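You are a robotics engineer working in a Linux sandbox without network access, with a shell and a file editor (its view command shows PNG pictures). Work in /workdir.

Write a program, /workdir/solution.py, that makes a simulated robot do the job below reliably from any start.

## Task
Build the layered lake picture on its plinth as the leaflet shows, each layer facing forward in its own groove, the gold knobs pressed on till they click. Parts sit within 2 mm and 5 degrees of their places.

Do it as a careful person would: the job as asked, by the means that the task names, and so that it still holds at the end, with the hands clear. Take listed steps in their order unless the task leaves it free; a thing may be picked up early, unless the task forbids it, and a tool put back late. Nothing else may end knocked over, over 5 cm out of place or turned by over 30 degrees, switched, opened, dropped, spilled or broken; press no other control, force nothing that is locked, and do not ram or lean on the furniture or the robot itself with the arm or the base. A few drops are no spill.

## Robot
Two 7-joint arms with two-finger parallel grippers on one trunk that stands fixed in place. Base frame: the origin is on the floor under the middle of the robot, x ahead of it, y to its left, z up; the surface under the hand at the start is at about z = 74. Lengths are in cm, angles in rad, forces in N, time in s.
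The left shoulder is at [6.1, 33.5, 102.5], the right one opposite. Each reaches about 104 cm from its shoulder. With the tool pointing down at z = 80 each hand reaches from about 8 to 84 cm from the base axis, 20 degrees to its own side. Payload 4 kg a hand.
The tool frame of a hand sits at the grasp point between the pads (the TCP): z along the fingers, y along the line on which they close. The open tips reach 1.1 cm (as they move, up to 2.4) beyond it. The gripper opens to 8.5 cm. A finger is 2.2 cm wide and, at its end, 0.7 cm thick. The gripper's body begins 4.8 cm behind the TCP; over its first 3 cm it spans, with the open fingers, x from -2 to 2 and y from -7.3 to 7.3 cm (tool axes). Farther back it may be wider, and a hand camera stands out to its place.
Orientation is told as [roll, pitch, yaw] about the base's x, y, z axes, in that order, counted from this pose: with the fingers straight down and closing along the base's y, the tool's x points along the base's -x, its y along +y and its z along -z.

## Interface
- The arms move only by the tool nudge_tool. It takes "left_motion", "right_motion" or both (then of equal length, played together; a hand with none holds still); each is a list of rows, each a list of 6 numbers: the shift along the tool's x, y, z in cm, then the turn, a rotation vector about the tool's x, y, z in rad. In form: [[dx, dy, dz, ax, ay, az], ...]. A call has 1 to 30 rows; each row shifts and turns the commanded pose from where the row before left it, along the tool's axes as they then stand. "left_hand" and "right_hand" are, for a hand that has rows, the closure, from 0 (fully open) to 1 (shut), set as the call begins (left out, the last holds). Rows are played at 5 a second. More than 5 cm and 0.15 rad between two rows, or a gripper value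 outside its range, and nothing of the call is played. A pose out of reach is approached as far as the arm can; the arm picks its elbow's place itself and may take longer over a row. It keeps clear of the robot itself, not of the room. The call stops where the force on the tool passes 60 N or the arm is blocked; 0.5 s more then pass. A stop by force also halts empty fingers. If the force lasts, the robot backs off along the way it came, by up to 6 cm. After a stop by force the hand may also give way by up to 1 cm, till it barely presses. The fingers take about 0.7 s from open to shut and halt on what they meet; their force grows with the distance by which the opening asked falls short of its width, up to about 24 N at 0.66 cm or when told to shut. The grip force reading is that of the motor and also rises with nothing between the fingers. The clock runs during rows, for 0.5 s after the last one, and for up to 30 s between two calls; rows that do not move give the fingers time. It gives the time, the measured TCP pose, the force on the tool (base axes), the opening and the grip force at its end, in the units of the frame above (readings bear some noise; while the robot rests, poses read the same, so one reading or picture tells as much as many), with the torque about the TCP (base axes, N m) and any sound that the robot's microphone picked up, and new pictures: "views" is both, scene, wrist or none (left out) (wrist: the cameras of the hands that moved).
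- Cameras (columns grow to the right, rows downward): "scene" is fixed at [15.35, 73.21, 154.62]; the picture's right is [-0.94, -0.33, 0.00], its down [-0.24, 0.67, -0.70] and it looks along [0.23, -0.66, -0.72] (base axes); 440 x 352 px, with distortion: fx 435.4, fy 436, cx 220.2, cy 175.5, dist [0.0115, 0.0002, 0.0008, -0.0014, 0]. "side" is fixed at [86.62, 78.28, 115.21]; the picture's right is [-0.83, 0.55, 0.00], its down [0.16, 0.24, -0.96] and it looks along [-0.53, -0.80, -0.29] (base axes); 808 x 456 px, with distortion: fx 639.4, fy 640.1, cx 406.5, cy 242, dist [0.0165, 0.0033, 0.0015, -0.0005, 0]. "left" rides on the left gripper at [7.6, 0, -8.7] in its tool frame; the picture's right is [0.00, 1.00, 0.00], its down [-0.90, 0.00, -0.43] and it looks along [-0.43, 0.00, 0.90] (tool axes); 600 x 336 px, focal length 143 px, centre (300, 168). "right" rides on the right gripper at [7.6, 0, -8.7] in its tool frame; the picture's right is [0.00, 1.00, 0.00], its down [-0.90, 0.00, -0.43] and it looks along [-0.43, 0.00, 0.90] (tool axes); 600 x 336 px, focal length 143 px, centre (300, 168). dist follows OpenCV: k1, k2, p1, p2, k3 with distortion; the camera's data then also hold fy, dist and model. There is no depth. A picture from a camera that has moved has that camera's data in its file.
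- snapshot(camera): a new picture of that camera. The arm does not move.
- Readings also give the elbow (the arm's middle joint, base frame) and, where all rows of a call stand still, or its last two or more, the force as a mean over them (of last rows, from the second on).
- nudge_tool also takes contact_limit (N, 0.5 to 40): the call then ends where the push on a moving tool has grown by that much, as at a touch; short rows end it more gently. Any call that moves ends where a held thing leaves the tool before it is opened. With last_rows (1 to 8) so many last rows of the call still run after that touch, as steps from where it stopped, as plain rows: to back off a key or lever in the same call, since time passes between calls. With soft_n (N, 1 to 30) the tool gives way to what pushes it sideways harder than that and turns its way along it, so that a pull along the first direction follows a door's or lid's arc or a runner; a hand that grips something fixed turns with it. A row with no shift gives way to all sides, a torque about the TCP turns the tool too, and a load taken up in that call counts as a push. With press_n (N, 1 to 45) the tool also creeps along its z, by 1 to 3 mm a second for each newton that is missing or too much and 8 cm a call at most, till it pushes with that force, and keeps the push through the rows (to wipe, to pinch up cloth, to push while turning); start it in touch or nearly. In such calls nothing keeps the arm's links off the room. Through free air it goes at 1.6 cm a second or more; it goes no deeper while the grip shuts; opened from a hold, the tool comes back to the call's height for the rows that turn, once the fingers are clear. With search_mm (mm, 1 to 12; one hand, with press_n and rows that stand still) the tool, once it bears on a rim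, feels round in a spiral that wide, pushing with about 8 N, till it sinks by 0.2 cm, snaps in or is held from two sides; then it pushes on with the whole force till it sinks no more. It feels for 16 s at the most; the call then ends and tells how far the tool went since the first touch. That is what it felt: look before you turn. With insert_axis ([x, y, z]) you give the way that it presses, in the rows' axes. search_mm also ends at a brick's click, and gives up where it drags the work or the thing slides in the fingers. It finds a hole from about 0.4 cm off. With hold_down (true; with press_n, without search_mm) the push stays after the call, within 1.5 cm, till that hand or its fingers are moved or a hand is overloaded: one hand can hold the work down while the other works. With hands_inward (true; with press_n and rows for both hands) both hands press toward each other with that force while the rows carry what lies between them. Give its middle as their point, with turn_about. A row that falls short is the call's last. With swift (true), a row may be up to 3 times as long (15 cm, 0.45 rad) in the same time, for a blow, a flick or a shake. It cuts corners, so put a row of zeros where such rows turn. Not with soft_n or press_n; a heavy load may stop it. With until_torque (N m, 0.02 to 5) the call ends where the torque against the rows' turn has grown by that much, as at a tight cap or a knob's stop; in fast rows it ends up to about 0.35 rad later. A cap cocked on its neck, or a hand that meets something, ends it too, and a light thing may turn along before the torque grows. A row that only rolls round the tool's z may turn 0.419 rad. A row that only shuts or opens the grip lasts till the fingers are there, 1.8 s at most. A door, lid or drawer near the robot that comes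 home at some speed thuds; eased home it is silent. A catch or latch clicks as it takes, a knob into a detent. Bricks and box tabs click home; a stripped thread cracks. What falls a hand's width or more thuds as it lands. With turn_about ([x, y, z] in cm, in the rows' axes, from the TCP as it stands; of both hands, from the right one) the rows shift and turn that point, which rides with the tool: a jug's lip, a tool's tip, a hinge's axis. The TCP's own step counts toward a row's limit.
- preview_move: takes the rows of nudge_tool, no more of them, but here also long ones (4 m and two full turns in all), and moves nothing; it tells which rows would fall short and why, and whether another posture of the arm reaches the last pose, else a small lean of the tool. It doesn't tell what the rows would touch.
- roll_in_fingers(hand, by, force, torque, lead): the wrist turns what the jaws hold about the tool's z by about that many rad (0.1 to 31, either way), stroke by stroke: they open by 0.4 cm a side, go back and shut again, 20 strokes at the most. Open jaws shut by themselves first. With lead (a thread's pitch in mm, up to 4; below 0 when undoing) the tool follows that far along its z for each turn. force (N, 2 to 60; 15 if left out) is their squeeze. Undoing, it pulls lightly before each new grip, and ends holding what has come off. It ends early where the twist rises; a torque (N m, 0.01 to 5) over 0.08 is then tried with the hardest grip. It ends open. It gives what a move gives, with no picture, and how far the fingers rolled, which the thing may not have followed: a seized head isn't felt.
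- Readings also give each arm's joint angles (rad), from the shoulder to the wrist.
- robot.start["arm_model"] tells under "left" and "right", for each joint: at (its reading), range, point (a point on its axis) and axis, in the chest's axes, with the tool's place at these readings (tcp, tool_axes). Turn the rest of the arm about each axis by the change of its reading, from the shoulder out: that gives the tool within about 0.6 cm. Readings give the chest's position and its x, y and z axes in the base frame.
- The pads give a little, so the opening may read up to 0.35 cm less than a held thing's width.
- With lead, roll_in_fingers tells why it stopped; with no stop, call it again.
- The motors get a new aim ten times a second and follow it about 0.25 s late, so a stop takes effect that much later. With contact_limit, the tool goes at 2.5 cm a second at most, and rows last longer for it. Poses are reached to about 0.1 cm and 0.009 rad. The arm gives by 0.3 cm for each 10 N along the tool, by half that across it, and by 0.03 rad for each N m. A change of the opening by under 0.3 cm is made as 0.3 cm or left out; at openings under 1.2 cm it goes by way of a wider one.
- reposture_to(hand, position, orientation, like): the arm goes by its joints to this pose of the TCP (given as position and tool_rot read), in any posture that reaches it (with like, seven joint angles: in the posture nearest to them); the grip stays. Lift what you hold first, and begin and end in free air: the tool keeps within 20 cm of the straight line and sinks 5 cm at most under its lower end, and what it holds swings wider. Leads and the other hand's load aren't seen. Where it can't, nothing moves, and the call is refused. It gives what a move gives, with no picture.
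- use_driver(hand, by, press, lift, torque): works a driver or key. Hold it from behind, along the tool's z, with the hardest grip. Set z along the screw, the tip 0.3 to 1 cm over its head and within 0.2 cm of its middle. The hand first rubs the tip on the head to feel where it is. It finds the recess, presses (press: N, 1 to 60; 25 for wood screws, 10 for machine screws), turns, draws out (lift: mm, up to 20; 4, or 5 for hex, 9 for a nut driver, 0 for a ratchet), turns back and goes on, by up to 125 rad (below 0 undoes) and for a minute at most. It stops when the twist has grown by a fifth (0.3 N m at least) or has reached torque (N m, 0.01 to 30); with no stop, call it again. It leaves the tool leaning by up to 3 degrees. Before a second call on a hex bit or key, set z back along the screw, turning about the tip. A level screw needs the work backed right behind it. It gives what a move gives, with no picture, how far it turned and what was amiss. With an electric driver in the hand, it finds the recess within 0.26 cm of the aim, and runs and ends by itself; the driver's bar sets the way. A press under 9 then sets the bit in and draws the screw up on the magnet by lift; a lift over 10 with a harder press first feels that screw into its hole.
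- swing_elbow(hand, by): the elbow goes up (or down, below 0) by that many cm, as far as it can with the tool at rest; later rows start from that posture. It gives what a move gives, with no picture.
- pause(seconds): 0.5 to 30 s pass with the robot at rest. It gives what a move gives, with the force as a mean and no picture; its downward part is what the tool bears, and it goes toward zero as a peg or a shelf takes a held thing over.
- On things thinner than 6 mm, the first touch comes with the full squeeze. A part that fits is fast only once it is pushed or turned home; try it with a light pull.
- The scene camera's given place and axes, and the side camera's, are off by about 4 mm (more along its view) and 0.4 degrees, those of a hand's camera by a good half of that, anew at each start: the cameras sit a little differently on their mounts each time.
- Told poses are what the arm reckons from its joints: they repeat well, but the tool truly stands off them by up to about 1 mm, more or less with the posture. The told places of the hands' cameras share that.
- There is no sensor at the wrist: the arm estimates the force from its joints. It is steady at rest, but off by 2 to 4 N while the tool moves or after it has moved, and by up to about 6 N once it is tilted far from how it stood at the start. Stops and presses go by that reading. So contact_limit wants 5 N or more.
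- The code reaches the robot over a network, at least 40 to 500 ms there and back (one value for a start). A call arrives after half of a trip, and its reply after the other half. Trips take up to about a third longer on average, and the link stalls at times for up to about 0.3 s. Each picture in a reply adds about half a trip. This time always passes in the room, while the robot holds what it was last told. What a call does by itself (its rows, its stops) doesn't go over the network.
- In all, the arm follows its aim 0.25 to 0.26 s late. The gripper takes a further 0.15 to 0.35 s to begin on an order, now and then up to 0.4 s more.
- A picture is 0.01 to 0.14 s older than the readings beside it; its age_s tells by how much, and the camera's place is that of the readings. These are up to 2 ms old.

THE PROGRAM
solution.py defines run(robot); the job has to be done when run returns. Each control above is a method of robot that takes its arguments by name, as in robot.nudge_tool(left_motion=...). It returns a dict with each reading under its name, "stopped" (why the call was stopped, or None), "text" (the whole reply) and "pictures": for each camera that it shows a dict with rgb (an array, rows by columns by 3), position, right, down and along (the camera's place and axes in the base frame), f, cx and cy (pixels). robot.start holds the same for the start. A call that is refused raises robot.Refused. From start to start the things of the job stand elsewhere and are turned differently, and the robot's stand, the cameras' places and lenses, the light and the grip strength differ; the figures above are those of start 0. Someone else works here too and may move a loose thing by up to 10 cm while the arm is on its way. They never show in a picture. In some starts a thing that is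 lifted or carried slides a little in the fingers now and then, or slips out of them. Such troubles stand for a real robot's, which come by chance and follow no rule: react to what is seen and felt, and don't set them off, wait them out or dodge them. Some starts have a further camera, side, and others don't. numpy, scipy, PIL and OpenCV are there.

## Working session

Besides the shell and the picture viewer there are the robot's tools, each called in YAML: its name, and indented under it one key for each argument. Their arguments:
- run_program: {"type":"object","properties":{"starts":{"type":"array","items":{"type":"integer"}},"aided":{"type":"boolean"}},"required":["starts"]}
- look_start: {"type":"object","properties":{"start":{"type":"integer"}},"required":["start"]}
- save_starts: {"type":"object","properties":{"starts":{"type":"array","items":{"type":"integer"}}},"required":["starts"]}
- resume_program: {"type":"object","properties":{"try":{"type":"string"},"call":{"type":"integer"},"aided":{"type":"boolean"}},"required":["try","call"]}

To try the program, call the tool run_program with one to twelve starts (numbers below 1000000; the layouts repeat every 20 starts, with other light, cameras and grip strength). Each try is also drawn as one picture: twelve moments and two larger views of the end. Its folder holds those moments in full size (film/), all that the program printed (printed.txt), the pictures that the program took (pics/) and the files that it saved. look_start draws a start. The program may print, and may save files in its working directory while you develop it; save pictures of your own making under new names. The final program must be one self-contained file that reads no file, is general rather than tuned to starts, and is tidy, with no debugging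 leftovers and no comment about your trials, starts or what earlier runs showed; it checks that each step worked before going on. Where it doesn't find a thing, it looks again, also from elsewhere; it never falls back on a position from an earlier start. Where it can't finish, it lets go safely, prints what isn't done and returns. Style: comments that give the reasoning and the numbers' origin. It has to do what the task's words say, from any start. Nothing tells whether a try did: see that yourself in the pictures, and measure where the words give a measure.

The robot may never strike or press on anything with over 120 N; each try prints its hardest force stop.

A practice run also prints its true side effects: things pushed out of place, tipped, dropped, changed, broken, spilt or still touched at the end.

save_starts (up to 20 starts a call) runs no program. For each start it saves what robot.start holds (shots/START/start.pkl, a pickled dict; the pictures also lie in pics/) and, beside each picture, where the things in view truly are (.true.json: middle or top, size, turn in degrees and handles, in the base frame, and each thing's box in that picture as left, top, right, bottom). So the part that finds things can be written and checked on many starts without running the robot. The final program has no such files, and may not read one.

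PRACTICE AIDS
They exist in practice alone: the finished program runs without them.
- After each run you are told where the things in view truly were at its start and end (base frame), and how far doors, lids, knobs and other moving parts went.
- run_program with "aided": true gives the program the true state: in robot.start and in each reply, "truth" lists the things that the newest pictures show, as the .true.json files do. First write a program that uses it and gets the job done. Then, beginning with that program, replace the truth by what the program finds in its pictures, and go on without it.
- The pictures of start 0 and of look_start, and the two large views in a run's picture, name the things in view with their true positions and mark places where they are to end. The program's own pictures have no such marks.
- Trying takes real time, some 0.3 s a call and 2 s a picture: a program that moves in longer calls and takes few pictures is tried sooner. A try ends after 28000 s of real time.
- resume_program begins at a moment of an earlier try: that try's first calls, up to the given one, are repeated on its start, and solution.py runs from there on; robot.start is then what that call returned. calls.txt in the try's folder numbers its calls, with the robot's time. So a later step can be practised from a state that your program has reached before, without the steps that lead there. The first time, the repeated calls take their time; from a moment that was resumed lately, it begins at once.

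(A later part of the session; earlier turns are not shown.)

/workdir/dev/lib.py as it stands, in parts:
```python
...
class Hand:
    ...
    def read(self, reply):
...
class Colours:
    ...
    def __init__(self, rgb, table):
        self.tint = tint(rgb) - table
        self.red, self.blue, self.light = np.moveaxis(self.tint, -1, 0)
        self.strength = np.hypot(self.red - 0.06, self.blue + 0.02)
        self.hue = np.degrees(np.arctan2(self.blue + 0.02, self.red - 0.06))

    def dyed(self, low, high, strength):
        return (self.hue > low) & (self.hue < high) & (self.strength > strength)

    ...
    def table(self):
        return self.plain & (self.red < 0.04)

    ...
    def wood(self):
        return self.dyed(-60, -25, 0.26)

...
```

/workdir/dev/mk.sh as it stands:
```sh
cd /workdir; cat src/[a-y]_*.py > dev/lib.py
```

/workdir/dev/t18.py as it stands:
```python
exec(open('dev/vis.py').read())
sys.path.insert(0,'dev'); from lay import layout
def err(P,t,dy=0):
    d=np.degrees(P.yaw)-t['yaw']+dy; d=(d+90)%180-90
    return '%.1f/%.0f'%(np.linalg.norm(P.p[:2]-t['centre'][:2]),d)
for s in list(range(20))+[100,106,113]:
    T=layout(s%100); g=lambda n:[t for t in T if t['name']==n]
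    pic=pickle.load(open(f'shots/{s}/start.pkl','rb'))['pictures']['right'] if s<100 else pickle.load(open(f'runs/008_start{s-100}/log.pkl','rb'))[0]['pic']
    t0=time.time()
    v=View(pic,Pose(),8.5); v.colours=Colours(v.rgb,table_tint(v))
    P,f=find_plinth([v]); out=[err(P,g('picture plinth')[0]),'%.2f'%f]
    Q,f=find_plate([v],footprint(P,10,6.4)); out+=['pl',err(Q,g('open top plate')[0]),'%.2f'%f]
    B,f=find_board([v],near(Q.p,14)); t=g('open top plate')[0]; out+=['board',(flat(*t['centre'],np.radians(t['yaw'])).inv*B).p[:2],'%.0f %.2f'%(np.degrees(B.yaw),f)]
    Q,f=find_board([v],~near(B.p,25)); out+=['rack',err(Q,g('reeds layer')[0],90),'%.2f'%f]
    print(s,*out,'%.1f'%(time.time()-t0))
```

View /workdir/v/a.png

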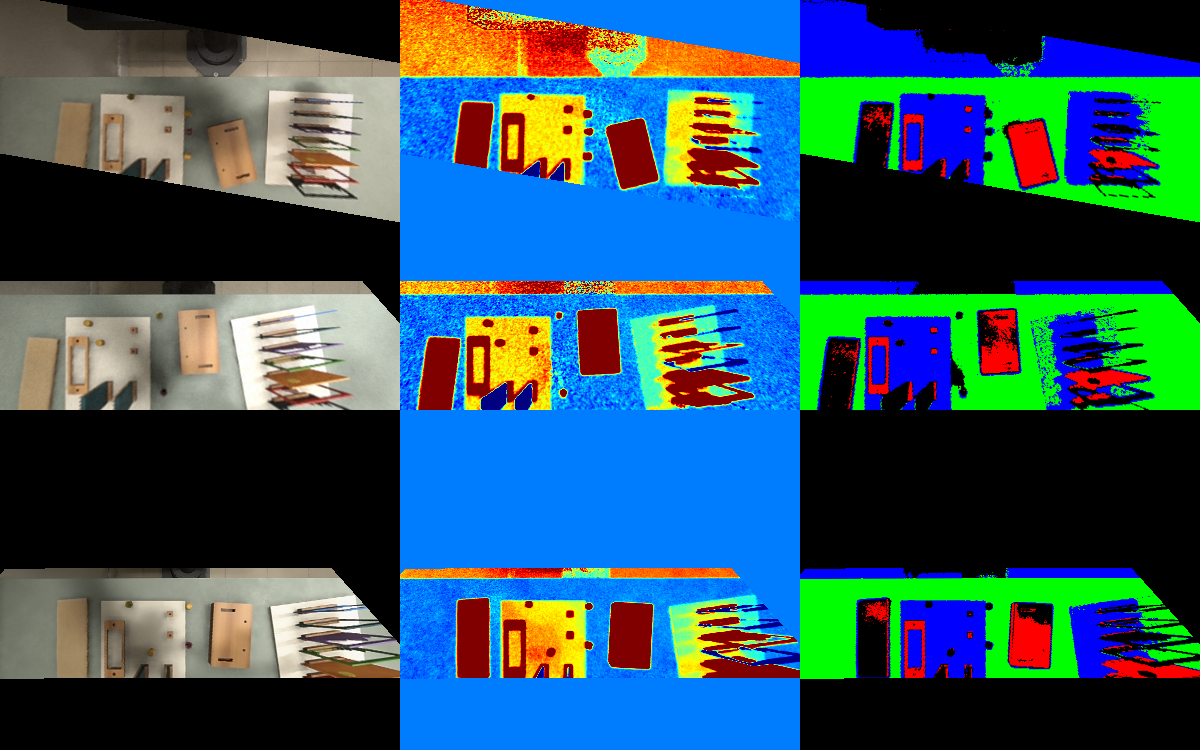

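```bash
cd /workdir; python3 - <<'E'
s=open('src/e_plan.py').read()
s=s.replace("        return self.plain & (self.red < 0.04)","        return self.plain & (self.red < 0.04) & ~self.glare")
s=s.replace("        self.strength = np.hypot","        self.glare = rgb[..., 1] > 228          # only a sunlit board is this bright; it loses its tint\n        self.strength = np.hypot")
s=s.replace("self.dyed(-60, -25, 0.26)","self.dyed(-60, -25, 0.19)")
open('src/e_plan.py','w').write(s)
E
sh dev/mk.sh; python3 dev/t18.py | cut -c1-100 | awk '{print $1,$2,$3,$5,$6,$(NF-2),$(NF-1)}' | paste - - -; cat dev/lib.py dev/rec.py dev/e5.py > solution.py
```

```text
0 0.2/1 0.92 0.3/0 0.77 0.3/-1 0.62	1 0.4/1 0.93 0.2/0 0.87 0.9/-1 0.61	2 0.2/2 0.80 0.1/0 0.79 2.2/88 0.57
3 0.3/-1 0.91 0.5/0 0.59 2.0/-90 0.50	4 0.1/1 0.94 0.4/1 0.82 0.1/0 0.74	5 0.2/1 0.93 0.4/0 0.80 0.2/0 0.71
6 0.3/1 0.81 0.1/1 0.80 0.4/0 0.55	7 0.5/0 0.93 0.1/-1 0.81 0.9/0 0.72	8 0.3/-1 0.83 0.4/0 0.85 0.6/1 0.56
9 0.3/-2 0.88 0.1/0 0.80 0.5/1 0.64	10 0.1/-2 0.93 0.1/0 0.76 0.2/-1 0.69	11 0.3/0 0.90 0.1/-1 0.83 0.3/0 0.67
12 0.2/0 0.90 0.4/0 0.85 0.3/0 0.64	13 0.5/-1 0.84 0.6/-1 0.79 0.8/0 0.61	14 0.4/0 0.82 0.1/0 0.81 1.7/-89 0.50
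15 0.5/0 0.92 0.2/0 0.79 0.9/1 0.61	16 0.4/0 0.92 0.2/1 0.86 0.2/-1 0.67	17 0.5/0 0.90 0.5/-1 0.78 0.5/-1 0.65
18 0.5/-1 0.88 0.3/0 0.85 1.8/89 0.55	19 0.1/0 0.93 0.4/0 0.81 0.6/-1 0.55	100 0.3/1 0.93 0.3/0 0.79 0.3/-1 0.61
106 0.3/1 0.87 0.1/1 0.80 0.4/0 0.67	113 0.5/-1 0.90 0.4/-1 0.80 0.5/0 0.60	
```

run_program:
  starts: [2,6,13,18,15,10]
  aided: true

```text
start 2: the program ran to its end; ended at 29 s after 18 calls; force stops 0; side effects: none; picture: runs/009_start2/film.png
truly, at the start (base frame, cm): picture plinth middle [39.2, 2.7, 75.2], turned 52.0 degrees; grooved frame side middle [51.5, -16.3, 81.5], turned -90.0 degrees; grooved frame side middle [51.5, -23.3, 81.5], turned -90.0 degrees; window mount middle [34.7, 27.9, 79.6], turned -88.0 degrees; reeds layer middle [42.3, 28.2, 79.6], turned -88.0 degrees; boat layer middle [49.9, 28.5, 79.6], turned -88.0 degrees; lake layer middle [30.9, 27.8, 79.6], turned -88.0 degrees; pines layer middle [53.7, 28.7, 79.6], turned -88.0 degrees; mountain layer middle [38.5, 28.1, 79.6], turned -88.0 degrees; sky layer middle [46.1, 28.4, 79.6], turned -88.0 degrees; open top plate middle [44.0, -31.3, 75.9], turned 0.0 degrees; pegged paper rose middle [32.3, -30.6, 76.1], turned 161.0 degrees; pegged paper rose middle [40.3, -16.8, 76.4], turned 44.0 degrees; gold knob middle [27.4, -25.5, 74.9], turned -102.0 degrees; gold knob middle [36.2, -9.6, 74.9], turned 178.0 degrees; picture frame board middle [44.0, -23.5, 75.2], turned -90.0 degrees
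truly, at the end (base frame, cm): picture plinth middle [39.2, 2.7, 75.2], turned 52.0 degrees; grooved frame side middle [51.5, -16.3, 81.5], turned -90.0 degrees; grooved frame side middle [51.5, -23.3, 81.5], turned -90.0 degrees; window mount middle [34.7, 27.9, 79.6], turned -88.0 degrees; reeds layer middle [42.3, 28.2, 79.6], turned -88.0 degrees; boat layer middle [49.9, 28.5, 79.6], turned -88.0 degrees; lake layer middle [30.9, 27.8, 79.6], turned -88.0 degrees; pines layer middle [53.7, 28.7, 79.6], turned -88.0 degrees; mountain layer middle [38.5, 28.1, 79.6], turned -88.0 degrees; sky layer middle [46.1, 28.4, 79.6], turned -88.0 degrees; open top plate middle [44.0, -31.3, 75.9], turned 0.0 degrees; pegged paper rose middle [32.3, -30.6, 76.1], turned 161.0 degrees; pegged paper rose middle [40.3, -16.8, 76.4], turned 44.0 degrees; gold knob middle [27.4, -25.5, 74.9], turned -102.0 degrees; gold knob middle [36.2, -9.6, 74.9], turned 178.0 degrees; picture frame board middle [44.0, -23.5, 75.2], turned -90.0 degrees
!! set_side (1,) no side stands on the board
!! set_side (1,) no side stands on the board

start 6: the program ran to its end; ended at 31 s after 18 calls; force stops 0; side effects: none; picture: runs/009_start6/film.png
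truly, at the start (base frame, cm): picture plinth middle [55.6, 3.3, 75.2], turned 14.0 degrees; grooved frame side middle [60.3, -16.6, 81.5], turned -91.0 degrees; grooved frame side middle [60.1, -23.6, 81.5], turned -91.0 degrees; window mount middle [44.2, 26.6, 79.6], turned -93.0 degrees; reeds layer middle [51.8, 26.3, 79.6], turned -93.0 degrees; boat layer middle [59.4, 25.9, 79.6], turned -93.0 degrees; lake layer middle [40.4, 26.8, 79.6], turned -93.0 degrees; pines layer middle [63.2, 25.7, 79.6], turned -93.0 degrees; mountain layer middle [48.0, 26.4, 79.6], turned -93.0 degrees; sky layer middle [55.6, 26.1, 79.6], turned -93.0 degrees; open top plate middle [52.4, -31.4, 75.9], turned -1.0 degrees; pegged paper rose middle [49.5, -9.8, 74.8], turned 55.0 degrees; pegged paper rose middle [39.1, -25.8, 76.1], turned 37.0 degrees; gold knob middle [56.9, -9.7, 74.9], turned 174.0 degrees; gold knob middle [44.3, -9.8, 74.9], turned -2.0 degrees; picture frame board middle [52.6, -23.6, 75.2], turned -91.0 degrees
truly, at the end (base frame, cm): picture plinth middle [55.6, 3.3, 75.2], turned 14.0 degrees; grooved frame side middle [60.3, -16.6, 81.5], turned -91.0 degrees; grooved frame side middle [60.1, -23.6, 81.5], turned -91.0 degrees; window mount middle [44.2, 26.6, 79.6], turned -93.0 degrees; reeds layer middle [51.8, 26.3, 79.6], turned -93.0 degrees; boat layer middle [59.4, 25.9, 79.6], turned -93.0 degrees; lake layer middle [40.4, 26.8, 79.6], turned -93.0 degrees; pines layer middle [63.2, 25.7, 79.6], turned -93.0 degrees; mountain layer middle [48.0, 26.4, 79.6], turned -93.0 degrees; sky layer middle [55.6, 26.1, 79.6], turned -93.0 degrees; open top plate middle [52.4, -31.4, 75.9], turned -1.0 degrees; pegged paper rose middle [49.5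, -9.8, 74.8], turned 55.0 degrees; pegged paper rose middle [39.1, -25.8, 76.1], turned 37.0 degrees; gold knob middle [56.9, -9.7, 74.9], turned 174.0 degrees; gold knob middle [44.3, -9.8, 74.9], turned -2.0 degrees; picture frame board middle [52.6, -23.6, 75.2], turned -91.0 degrees
!! set_side (1,) no side stands on the board
!! set_side (1,) no side stands on the board

start 13: the program ran to its end; ended at 61 s after 41 calls; force stops 0; side effects: none; picture: runs/009_start13/film.png
truly, at the start (base frame, cm): picture plinth middle [43.8, 8.6, 75.2], turned -26.0 degrees; grooved frame side middle [46.9, -10.5, 81.5], turned -86.0 degrees; grooved frame side middle [47.3, -17.5, 81.5], turned -86.0 degrees; window mount middle [31.4, 33.5, 79.6], turned -90.0 degrees; reeds layer middle [39.0, 33.5, 79.6], turned -90.0 degrees; boat layer middle [46.6, 33.5, 79.6], turned -90.0 degrees; lake layer middle [27.6, 33.5, 79.6], turned -90.0 degrees; pines layer middle [50.4, 33.5, 79.6], turned -90.0 degrees; mountain layer middle [35.2, 33.5, 79.6], turned -90.0 degrees; sky layer middle [42.8, 33.5, 79.6], turned -90.0 degrees; open top plate middle [40.4, -26.0, 75.9], turned 4.0 degrees; pegged paper rose middle [24.6, -17.7, 74.8], turned -106.0 degrees; pegged paper rose middle [41.0, -19.3, 76.1], turned -12.0 degrees; gold knob middle [31.6, -16.5, 75.8], turned 115.0 degrees; gold knob middle [22.9, -6.1, 74.9], turned 84.0 degrees; picture layer board middle [39.0, 33.5, 75.0], turned -90.0 degrees
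truly, at the end (base frame, cm): picture plinth middle [43.8, 8.6, 75.2], turned -26.0 degrees; grooved frame side middle [50.4, 6.9, 81.5], turned 154.0 degrees; grooved frame side middle [47.3, -17.5, 81.5], turned -86.0 degrees; window mount middle [31.4, 33.5, 79.6], turned -90.0 degrees; reeds layer middle [39.0, 33.5, 79.6], turned -90.0 degrees; boat layer middle [46.6, 33.5, 79.6], turned -90.0 degrees; lake layer middle [27.6, 33.5, 79.6], turned -90.0 degrees; pines layer middle [50.4, 33.5, 79.6], turned -90.0 degrees; mountain layer middle [35.2, 33.5, 79.6], turned -90.0 degrees; sky layer middle [42.8, 33.5, 79.6], turned -90.0 degrees; open top plate middle [40.4, -26.0, 75.9], turned 4.0 degrees; pegged paper rose middle [24.6, -17.8, 74.8], turned -107.0 degrees; pegged paper rose middle [41.0, -19.3, 76.1], turned -12.0 degrees; gold knob middle [31.6, -16.5, 75.8], turned 115.0 degrees; gold knob middle [22.9, -6.1, 74.9], turned 84.0 degrees; picture frame board middle [39.9, -18.2, 75.2], turned -86.0 degrees
!! set_side (1,) no side stands on the board
!! set_side (-1,) no side stands on the board
!! set_side (-1,) no side stands on the board

start 18: the program ran to its end; ended at 65 s after 37 calls; force stops 0; side effects: none; picture: runs/009_start18/film.png
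truly, at the start (base frame, cm): picture plinth middle [48.6, -1.0, 75.2], turned 13.0 degrees; grooved frame side middle [56.5, -21.3, 81.5], turned -90.0 degrees; grooved frame side middle [56.5, -28.3, 81.5], turned -90.0 degrees; window mount middle [41.9, 21.4, 79.6], turned -86.0 degrees; reeds layer middle [49.5, 21.9, 79.6], turned -86.0 degrees; boat layer middle [57.0, 22.4, 79.6], turned -86.0 degrees; lake layer middle [38.1, 21.1, 79.6], turned -86.0 degrees; pines layer middle [60.8, 22.6, 79.6], turned -86.0 degrees; mountain layer middle [45.7, 21.6, 79.6], turned -86.0 degrees; sky layer middle [53.2, 22.1, 79.6], turned -86.0 degrees; open top plate middle [49.0, -36.3, 75.9], turned 0.0 degrees; pegged paper rose middle [47.2, -12.1, 75.3], turned -15.0 degrees; pegged paper rose middle [35.8, -35.2, 76.1], turned 10.0 degrees; gold knob middle [34.1, -26.8, 75.0], turned -112.0 degrees; gold knob middle [48.4, -27.7, 75.8], turned 93.0 degrees; picture layer board middle [49.5, 21.9, 75.0], turned -86.0 degrees
truly, at the end (base frame, cm): picture plinth middle [48.6, -1.0, 75.2], turned 13.0 degrees; grooved frame side middle [54.9, 1.8, 81.5], turned -167.0 degrees; grooved frame side middle [56.5, -28.3, 81.5], turned -90.0 degrees; window mount middle [41.9, 21.4, 79.6], turned -86.0 degrees; reeds layer middle [49.5, 21.9, 79.6], turned -86.0 degrees; boat layer middle [57.0, 22.4, 79.6], turned -86.0 degrees; lake layer middle [38.1, 21.1, 79.6], turned -86.0 degrees; pines layer middle [60.8, 22.6, 79.6], turned -86.0 degrees; mountain layer middle [45.7, 21.6, 79.6], turned -86.0 degrees; sky layer middle [53.2, 22.1, 79.6], turned -86.0 degrees; open top plate middle [49.0, -36.3, 75.9], turned 0.0 degrees; pegged paper rose middle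 [47.2, -12.1, 75.3], turned -15.0 degrees; pegged paper rose middle [35.8, -35.2, 76.1], turned 10.0 degrees; gold knob middle [34.1, -26.8, 75.0], turned -112.0 degrees; gold knob middle [48.4, -27.7, 75.8], turned 93.0 degrees; picture frame board middle [49.0, -28.5, 75.2], turned -90.0 degrees
!! set_side (-1,) no side stands on the board
!! set_side (-1,) no side stands on the board

start 15: the program ran to its end; ended at 38 s after 18 calls; force stops 0; side effects: none; picture: runs/009_start15/film.png
truly, at the start (base frame, cm): picture plinth middle [38.6, 9.6, 75.2], turned 9.0 degrees; grooved frame side middle [46.5, -11.2, 81.5], turned -90.0 degrees; grooved frame side middle [46.5, -18.2, 81.5], turned -90.0 degrees; window mount middle [30.8, 32.2, 79.6], turned -94.0 degrees; reeds layer middle [38.4, 31.7, 79.6], turned -94.0 degrees; boat layer middle [46.0, 31.2, 79.6], turned -94.0 degrees; lake layer middle [27.0, 32.5, 79.6], turned -94.0 degrees; pines layer middle [49.7, 30.9, 79.6], turned -94.0 degrees; mountain layer middle [34.6, 32.0, 79.6], turned -94.0 degrees; sky layer middle [42.2, 31.4, 79.6], turned -94.0 degrees; open top plate middle [39.0, -26.3, 75.9], turned 0.0 degrees; pegged paper rose middle [38.9, -4.7, 74.8], turned -22.0 degrees; pegged paper rose middle [47.1, -1.3, 75.3], turned -145.0 degrees; gold knob middle [22.6, -10.1, 74.9], turned 88.0 degrees; gold knob middle [28.5, -8.1, 75.8], turned -158.0 degrees; lake picture leaflet middle [68.5, 0.4, 87.3], turned -85.0 degrees
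truly, at the end (base frame, cm): picture plinth middle [38.6, 9.6, 75.2], turned 9.0 degrees; grooved frame side middle [46.5, -11.2, 81.5], turned -90.0 degrees; grooved frame side middle [46.5, -18.2, 81.5], turned -90.0 degrees; window mount middle [30.8, 32.2, 79.6], turned -94.0 degrees; reeds layer middle [38.4, 31.7, 79.6], turned -94.0 degrees; boat layer middle [46.0, 31.2, 79.6], turned -94.0 degrees; lake layer middle [27.0, 32.5, 79.6], turned -94.0 degrees; pines layer middle [49.7, 30.9, 79.6], turned -94.0 degrees; mountain layer middle [34.6, 32.0, 79.6], turned -94.0 degrees; sky layer middle [42.2, 31.4, 79.6], turned -94.0 degrees; open top plate middle [39.0, -26.3, 75.9], turned 0.0 degrees; pegged paper rose middle [38.9, -4.7, 74.8], turned -22.0 degrees; pegged paper rose middle [47.1, -1.3, 75.3], turned -145.0 degrees; gold knob middle [22.6, -10.1, 74.9], turned 88.0 degrees; gold knob middle [28.5, -8.1, 75.8], turned -158.0 degrees; picture frame board middle [39.0, -18.5, 75.2], turned -90.0 degrees
!! set_side (1,) no side stands on the board
!! set_side (1,) no side stands on the board

start 10: the program ran to its end; ended at 29 s after 18 calls; force stops 0; side effects: none; picture: runs/009_start10/film.png
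truly, at the start (base frame, cm): picture plinth middle [35.7, -5.6, 75.2], turned 179.0 degrees; grooved frame side middle [46.5, -21.2, 81.5], turned -90.0 degrees; grooved frame side middle [46.5, -28.2, 81.5], turned -90.0 degrees; window mount middle [30.4, 19.9, 79.6], turned -92.0 degrees; reeds layer middle [38.0, 19.6, 79.6], turned -92.0 degrees; boat layer middle [45.6, 19.3, 79.6], turned -92.0 degrees; lake layer middle [26.6, 20.1, 79.6], turned -92.0 degrees; pines layer middle [49.4, 19.1, 79.6], turned -92.0 degrees; mountain layer middle [34.2, 19.8, 79.6], turned -92.0 degrees; sky layer middle [41.8, 19.5, 79.6], turned -92.0 degrees; open top plate middle [39.0, -36.3, 75.9], turned 0.0 degrees; pegged paper rose middle [36.7, -18.5, 75.6], turned -39.0 degrees; pegged paper rose middle [29.5, -22.9, 76.1], turned -134.0 degrees; gold knob middle [26.9, -31.1, 75.8], turned -34.0 degrees; gold knob middle [40.5, -16.1, 75.8], turned 152.0 degrees; lake picture leaflet middle [69.6, -5.3, 87.3], turned -95.0 degrees
truly, at the end (base frame, cm): picture plinth middle [35.7, -5.6, 75.2], turned 179.0 degrees; grooved frame side middle [46.5, -21.2, 81.5], turned -90.0 degrees; grooved frame side middle [46.5, -28.2, 81.5], turned -90.0 degrees; window mount middle [30.4, 19.9, 79.6], turned -92.0 degrees; reeds layer middle [38.0, 19.6, 79.6], turned -92.0 degrees; boat layer middle [45.6, 19.3, 79.6], turned -92.0 degrees; lake layer middle [26.6, 20.1, 79.6], turned -92.0 degrees; pines layer middle [49.4, 19.1, 79.6], turned -92.0 degrees; mountain layer middle [34.2, 19.8, 79.6], turned -92.0 degrees; sky layer middle [41.8, 19.5, 79.6], turned -92.0 degrees; open top plate middle [39.0, -36.3, 75.9], turned 0.0 degrees; pegged paper rose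 middle [36.7, -18.5, 75.6], turned -39.0 degrees; pegged paper rose middle [29.5, -22.9, 76.1], turned -134.0 degrees; gold knob middle [26.9, -31.1, 75.8], turned -34.0 degrees; gold knob middle [40.5, -16.1, 75.8], turned 152.0 degrees; picture frame board middle [39.0, -28.5, 75.2], turned -90.0 degrees
!! set_side (1,) no side stands on the board
!! set_side (1,) no side stands on the board
```

```bash
cd /workdir && ls && ls src dev runs && wc -l src/*.py dev/*.py && cat src/a_head.py src/b_arm.py
```

```text
dev
pics
runs
shots
solution.py
src
start0
v
dev:
base.py
e1.py
e2.py
e3.py
e4.py
e5.py
kin.py
lay.py
lib.py
mk.sh
mont.py
rec.py
rect.py
t1.py
t10.py
t11.py
t12.py
t13.py
t14.py
t15.py
t16.py
t17.py
t18.py
t19.py
t2.py
t20.py
t3.py
t4.py
t5.py
t6.py
t7.py
t8.py
t9.py
vis.py

runs:
002_start0
003_start0
004_start0
005_start0
006_start13
006_start18
006_start2
006_start6
007_start0
007_start13
007_start6
008_start0
008_start13
008_start6
009_start10
009_start13
009_start15
009_start18
009_start2
009_start6

src:
a_head.py
b_arm.py
c_view.py
d_models.py
e_plan.py
m_builder.py
    83 src/a_head.py
   253 src/b_arm.py
   206 src/c_view.py
   109 src/d_models.py
   193 src/e_plan.py
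   328 src/m_builder.py
    41 dev/base.py
    27 dev/e1.py
    46 dev/e2.py
    26 dev/e3.py
    91 dev/e4.py
    38 dev/e5.py
    49 dev/kin.py
    13 dev/lay.py
  1172 dev/lib.py
    16 dev/mont.py
    46 dev/rec.py
    23 dev/rect.py
    19 dev/t1.py
    10 dev/t10.py
     8 dev/t11.py
     6 dev/t12.py
    12 dev/t13.py
    13 dev/t14.py
     5 dev/t15.py
     9 dev/t16.py
    34 dev/t17.py
    15 dev/t18.py
    12 dev/t19.py
     9 dev/t2.py
     9 dev/t20.py
    16 dev/t3.py
    15 dev/t4.py
    10 dev/t5.py
     6 dev/t6.py
    23 dev/t7.py
    16 dev/t8.py
     9 dev/t9.py
    22 dev/vis.py
  3038 total
import time

import cv2
import numpy as np
from scipy import ndimage
from scipy.optimize import linear_sum_assignment
from scipy.spatial.transform import Rotation

UP = np.array([0.0, 0.0, 1.0])
HAND_DOWN = np.diag([-1.0, 1.0, -1.0])      # tool axes at roll = pitch = yaw = 0


class Trouble(Exception):
    """A step did not work; the caller tries again or gives up."""


class Lost(Trouble):
    """The carried part is no longer in the fingers."""


def unit(v):
    v = np.asarray(v, float)
    return v / np.linalg.norm(v)


def turn(vector):
    return cv2.Rodrigues(np.asarray(vector, float))[0]


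def turn_of(matrix):
    return Rotation.from_matrix(matrix).as_rotvec()


def about_z(angle):
    return turn([0.0, 0.0, angle])


def wrap(angle):
    return (angle + np.pi) % (2 * np.pi) - np.pi


class Pose:
    """A rigid frame: R holds its axes as columns, p is its origin (cm)."""

    def __init__(self, p=(0, 0, 0), R=None):
        self.p = np.array(p, float)
        self.R = np.eye(3) if R is None else np.array(R, float)

    def __mul__(self, other):
        return Pose(self.p + self.R @ other.p, self.R @ other.R)

    def __call__(self, points):
        return np.asarray(points, float) @ self.R.T + self.p

    @property
    def inv(self):
        return Pose(-self.R.T @ self.p, self.R.T)

    @property
    def yaw(self):
        return np.arctan2(self.R[1, 0], self.R[0, 0])

    def shifted(self, by):
        return Pose(self.p + by, self.R)

    def raised(self, by):
        return Pose(self.p + by * UP, self.R)

    def at_height(self, z):
        return Pose([self.p[0], self.p[1], z], self.R)

    def moved(self, step):
        """Shifted and turned along its own axes by a 6-vector."""
        return self * Pose(step[:3], turn(step[3:]))


def flat(x, y, z, yaw):
    return Pose([x, y, z], about_z(yaw))


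def hand_down(p, yaw, lean=0.0):
    """Fingers down. The camera lies toward yaw + 180 degrees; a lean lowers it."""
    return Pose(p, about_z(yaw) @ HAND_DOWN @ turn([0, -lean, 0]))


# ---------------------------------------------------------------- arms

class Chain:
    """Kinematics of one arm, from the model given with the start."""

    def __init__(self, start, side):
        model = start["arm_model"][side]
        chest = Pose(start["chest position"], np.array(start["chest axes"]).T)
        self.q0 = np.array(model["at"])
        self.limits = np.array(model["range"])
        self.points = chest(model["point"])
        self.axes = np.array([unit(chest.R @ a) for a in model["axis"]])
        axes = Rotation.from_matrix(np.array(model["tool_axes"]).T).as_matrix()
        self.tool = chest * Pose(model["tcp"], axes)
        self.wrist = np.linalg.norm(self.tool.p - self.points[5])
        # Shoulder to wrist, with the elbow still bent by half a radian.
        self.span = 0.968 * np.linalg.norm(np.diff(self.points[1::2], axis=0), axis=1).sum()

    def ceiling(self, pose):
        """The greatest height at which the arm can hold the tool over this place."""
        wrist = pose.p - self.wrist * pose.R[:, 2] - self.points[1]
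        rise = self.span ** 2 - wrist[0] ** 2 - wrist[1] ** 2
        return pose.p[2] - wrist[2] + np.sqrt(rise) if rise > 0 else -np.inf

    def forward(self, q):
        R, t, points, axes = np.eye(3), np.zeros(3), [], []
        for point, axis, angle in zip(self.points, self.axes, q - self.q0):
            points.append(R @ point + t)
            axes.append(R @ axis)
            step = turn(axis * angle)
            t = t + R @ (point - step @ point)
            R = R @ step
        return Pose(t, R) * self.tool, np.array(points), np.array(axes)

    def error(self, pose, q):
        """The way from the tool to the pose, and the Jacobian; 30 cm count as one radian."""
        now, points, axes = self.forward(q)
        error = np.r_[(pose.p - now.p) / 30, cv2.Rodrigues(pose.R @ now.R.T)[0].ravel()]
        return error, np.vstack([np.cross(axes, now.p - points).T / 30, axes.T])

    def solve(self, pose, q):
        """Newton steps from q; the third joint (the elbow's swing) stays as it is."""
        q = np.array(q, float)
        for _ in range(30):
            error, J = self.error(pose, q)
            if np.linalg.norm(error) < 5e-4:
                return q
            J[:, 2] = 0
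            step = np.linalg.solve(J.T @ J + 1e-4 * np.eye(7), J.T @ error)
            q += step * min(1.0, 0.6 / np.abs(step).max())
        return None

    def follow(self, poses, q):
        """The joints after these poses, moving as little as they can, as rows move them.

        None if a joint comes near its stop or the arm nearly stretches or straightens its wrist.
        """
        q = np.array(q, float)
        least = min(0.12, self.room(q) - 0.01)
        for pose in poses:
            for _ in range(2):
                error, J = self.error(pose, q)
                q += J.T @ np.linalg.solve(J @ J.T + 1e-4 * np.eye(6), error)
            if np.linalg.norm(error) > 0.03 or self.room(q) < least or q[3] < 0.3:
                return None
        return q

    def room(self, q):
        """Least distance of a joint from its stop (rad)."""
        return np.minimum(q - self.limits[:, 0], self.limits[:, 1] - q).min()

    def posture(self, pose, swings=(0.0, 0.3, -0.3, 0.6, -0.6), margin=0.15):
        """An elbow-up posture that reaches the pose with room at all stops, or None."""
        wrist = pose.p - self.wrist * pose.R[:, 2] - self.points[0]
        heading = np.arctan2(wrist[1], wrist[0])
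        roll = (heading - pose.yaw) * self.axes[0][2]
        for swing in swings:
            q = self.solve(pose, [heading * self.axes[0][2], 0.6, swing, 1.5, 0, 1.1, -roll])
            if q is not None and self.room(wrap(q)) > margin and q[5] > 0.15 and abs(q[4]) < 2.0:
                return wrap(q)
        return None


class Hand:
    """One arm with its gripper and camera."""

    def __init__(self, robot, side):
        self.robot, self.side = robot, side
        self.chain = Chain(robot.start, side)
        self.closure = 0.0
        self.fix = Pose()             # the camera's true frame within the told one
        self.safe = CLEAR             # the height at which hand and load pass over everything
        self.table = None             # the table's tint in this camera
        self.bias = np.zeros(3)       # the tool's place by the camera's reading, less that by its own
        self.read(robot.start)
        self.aim = self.pose          # the commanded pose, from which rows count
        self.sure = True              # False where a touch has left the aim only roughly known

    def read(self, reply):
        side = self.side
        self.reply = reply
        R = Rotation.from_euler("xyz", reply[side + "_tool_rot"]).as_matrix() @ HAND_DOWN
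        self.pose = Pose(reply[side + "_position"] + self.bias, R)
        self.q = np.array(reply[side + "_joint angles"])
        self.force = np.array(reply[side + "_force"])
        self.width = reply[side + "_gripper_width"]

    def play(self, poses, opening=None, **options):
        """Send the poses as rows. Returns why the call stopped, or None."""
        if opening is not None:
            self.closure = float(np.clip(1 - opening / 8.5, 0, 1))
        for first in range(0, len(poses), 30):
            rows, last = [], self.aim
            for pose in poses[first:first + 30]:
                step = last.inv * pose
                rows.append([float(v) for v in np.r_[step.p, turn_of(step.R)]])
                last = pose
            call = {self.side + "_motion": rows, **options}
            if opening is not None and first == 0:
                call[self.side + "_hand"] = self.closure
            self.read(self.robot.nudge_tool(**call))
            self.aim = last
            if self.reply["stopped"] or "press_n" in options or "soft_n" in options:
                self.aim, self.sure = self.pose, False
            if self.reply["stopped"]:
                return self.reply["stopped"]
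        return None

    def line(self, goal, step=4.0, start=None):
        """Poses on the straight way to the goal, at most step cm and 0.147 rad apart."""
        start = start or self.aim
        swing = turn_of(start.R.T @ goal.R)
        n = int(max(1, np.ceil(np.linalg.norm(goal.p - start.p) / step - 1e-6),
                    np.ceil(np.linalg.norm(swing) / 0.147)))
        return [Pose(start.p + (goal.p - start.p) * k / n, start.R @ turn(swing * k / n))
                for k in range(1, n + 1)]

    def check(self, stopped):
        if stopped and "left the tool" in stopped:
            raise Lost("the part slipped out of the %s hand" % self.side)
        if stopped:
            raise Trouble("the %s hand %s" % (self.side, stopped))

    def arrive(self, stopped):
        """Check a move through free air, and keep the aim in step with the readings."""
        self.check(stopped)
        for _ in range(2):
            off = self.aim.inv * self.pose
            off = np.r_[off.p, turn_of(off.R)]
            short = self.sure and (np.linalg.norm(off[:3]) > 0.4 or np.linalg.norm(off[3:]) > 0.02)
            if not short:
                self.aim = self.aim.moved(off * (0.4 if self.sure else 1.0))
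                self.sure = True
                return
            self.check(self.play([self.aim] * 3))         # it may only be lagging
        self.aim, self.sure = self.pose, False
        raise Trouble("the %s hand fell short of its aim" % self.side)

    def lower(self, z, step=0.4, force=6):
        """Straight down to this height, or till something bears. Returns whether it did."""
        stopped = self.play(self.line(self.aim.at_height(z), step), contact_limit=force)
        if stopped and "as much as was asked" not in stopped:
            self.check(stopped)
        return bool(stopped)

    def press(self, force, rows=5, **options):
        """Push straight down with this force, however the tool leans."""
        down = (self.aim.R.T @ -UP).tolist()
        stopped = self.play([self.aim] * rows, press_n=force, insert_axis=down, **options)
        if stopped and "left the tool" in stopped:
            self.check(stopped)

    def move(self, *legs, opening=None, **options):
        """Straight moves that end in free air; a leg is a pose or (pose, cm per row)."""
        poses = []
        for leg in legs:
            goal, step = leg if isinstance(leg, tuple) else (leg, 4.0)
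            poses += self.line(goal, step, poses[-1] if poses else None)
        self.arrive(self.play(poses, opening, **options))

    def route(self, goal, height, start, q):
        """Rows up to the height, across and down, and the joints after them; None if there are none.

        The tool turns about the vertical the short way, or the long way if a joint forbids that.
        Far out, the way sinks under the height as far as the arm's length demands.
        """
        def lowered(pose):
            return pose.at_height(min(pose.p[2], max(self.chain.ceiling(pose), min(start.p[2], goal.p[2]))))

        first, over = (pose.at_height(max(height, pose.p[2])) for pose in (start, goal))
        up = self.line(lowered(first), start=start) if lowered(first).p[2] > start.p[2] else []
        down = self.line(goal, start=lowered(over)) if lowered(over).p[2] > goal.p[2] else []
        whole = over.R @ first.R.T
        short = np.arctan2(whole[1, 0] - whole[0, 1], whole[0, 0] + whole[1, 1])
        tilt = turn_of((about_z(short) @ first.R).T @ over.R)
        way = max(np.linalg.norm(over.p - first.p), np.linalg.norm(lowered(over).p - lowered(first).p))
        for spin in (short, short - np.copysign(2 * np.pi, short)):
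            n = int(max(1, np.ceil(way / 4.0), np.ceil((abs(spin) + np.linalg.norm(tilt)) / 0.145)))
            rows = list(up)
            for k in np.arange(1, n + 1) / n:
                pose = Pose(first.p + (over.p - first.p) * k, about_z(spin * k) @ first.R @ turn(tilt * k))
                rows += self.line(lowered(pose), 4.9, rows[-1] if rows else start)
            rows += down or self.line(goal, start=rows[-1])[int(np.allclose(goal.p, rows[-1].p)):]
            end = self.chain.follow(rows, q)
            if end is not None:
                return rows, end
        return None

    def travel(self, goal, height=0.0, opening=None):
        """Go to the goal by way of the height; by the joints where rows can't do it."""
        if abs(self.q[2]) > 1.0:              # rows let the elbow drift sideways over time
            self.read(self.robot.swing_elbow(hand=self.side, by=30))
        way = self.route(goal, height, self.aim, self.q)
        if way:
            self.arrive(self.play(way[0], opening))
            return
        # Going by the joints, the tool may sink by some cm on the way.
        first, over = (pose.at_height(max(pose.p[2], min(height + 4, self.chain.ceiling(pose))))
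                       for pose in (self.aim, goal))
        q = self.chain.posture(over)
        if q is None:
            raise Trouble("out of the %s hand's reach" % self.side)
        self.move(first, opening=opening)
        self.reposture(over, q)
        self.move(goal)

    def reposture(self, goal, q):
        angles = Rotation.from_matrix(goal.R @ HAND_DOWN).as_euler("xyz")
        try:
            self.read(self.robot.reposture_to(hand=self.side, position=(goal.p - self.bias).tolist(),
                                              orientation=angles.tolist(), like=q.tolist()))
        except self.robot.Refused as why:
            raise Trouble("the %s arm found no way: %s" % (self.side, why))
        self.aim = self.pose if self.reply["stopped"] else goal
        self.arrive(self.reply["stopped"])

    def grip(self, opening):
        """Drive the fingers to this opening (cm) and wait for them."""
        self.play([self.aim], opening)
        return self.width

    def look(self):
        """A picture. Its camera pose is the finest reading there is, so it also trims the others."""
        view = View(self.robot.snapshot(camera=self.side)["pictures"][self.side], self.fix, self.width)
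        if self.table is None:
            self.table = table_tint(view)
        view.colours = Colours(view.rgb, self.table)
        trim = 0.3 * (view.tool.p - self.pose.p)
        self.bias = self.bias + trim
        self.aim, self.pose = self.aim.shifted(trim), self.pose.shifted(trim)
        return view
```

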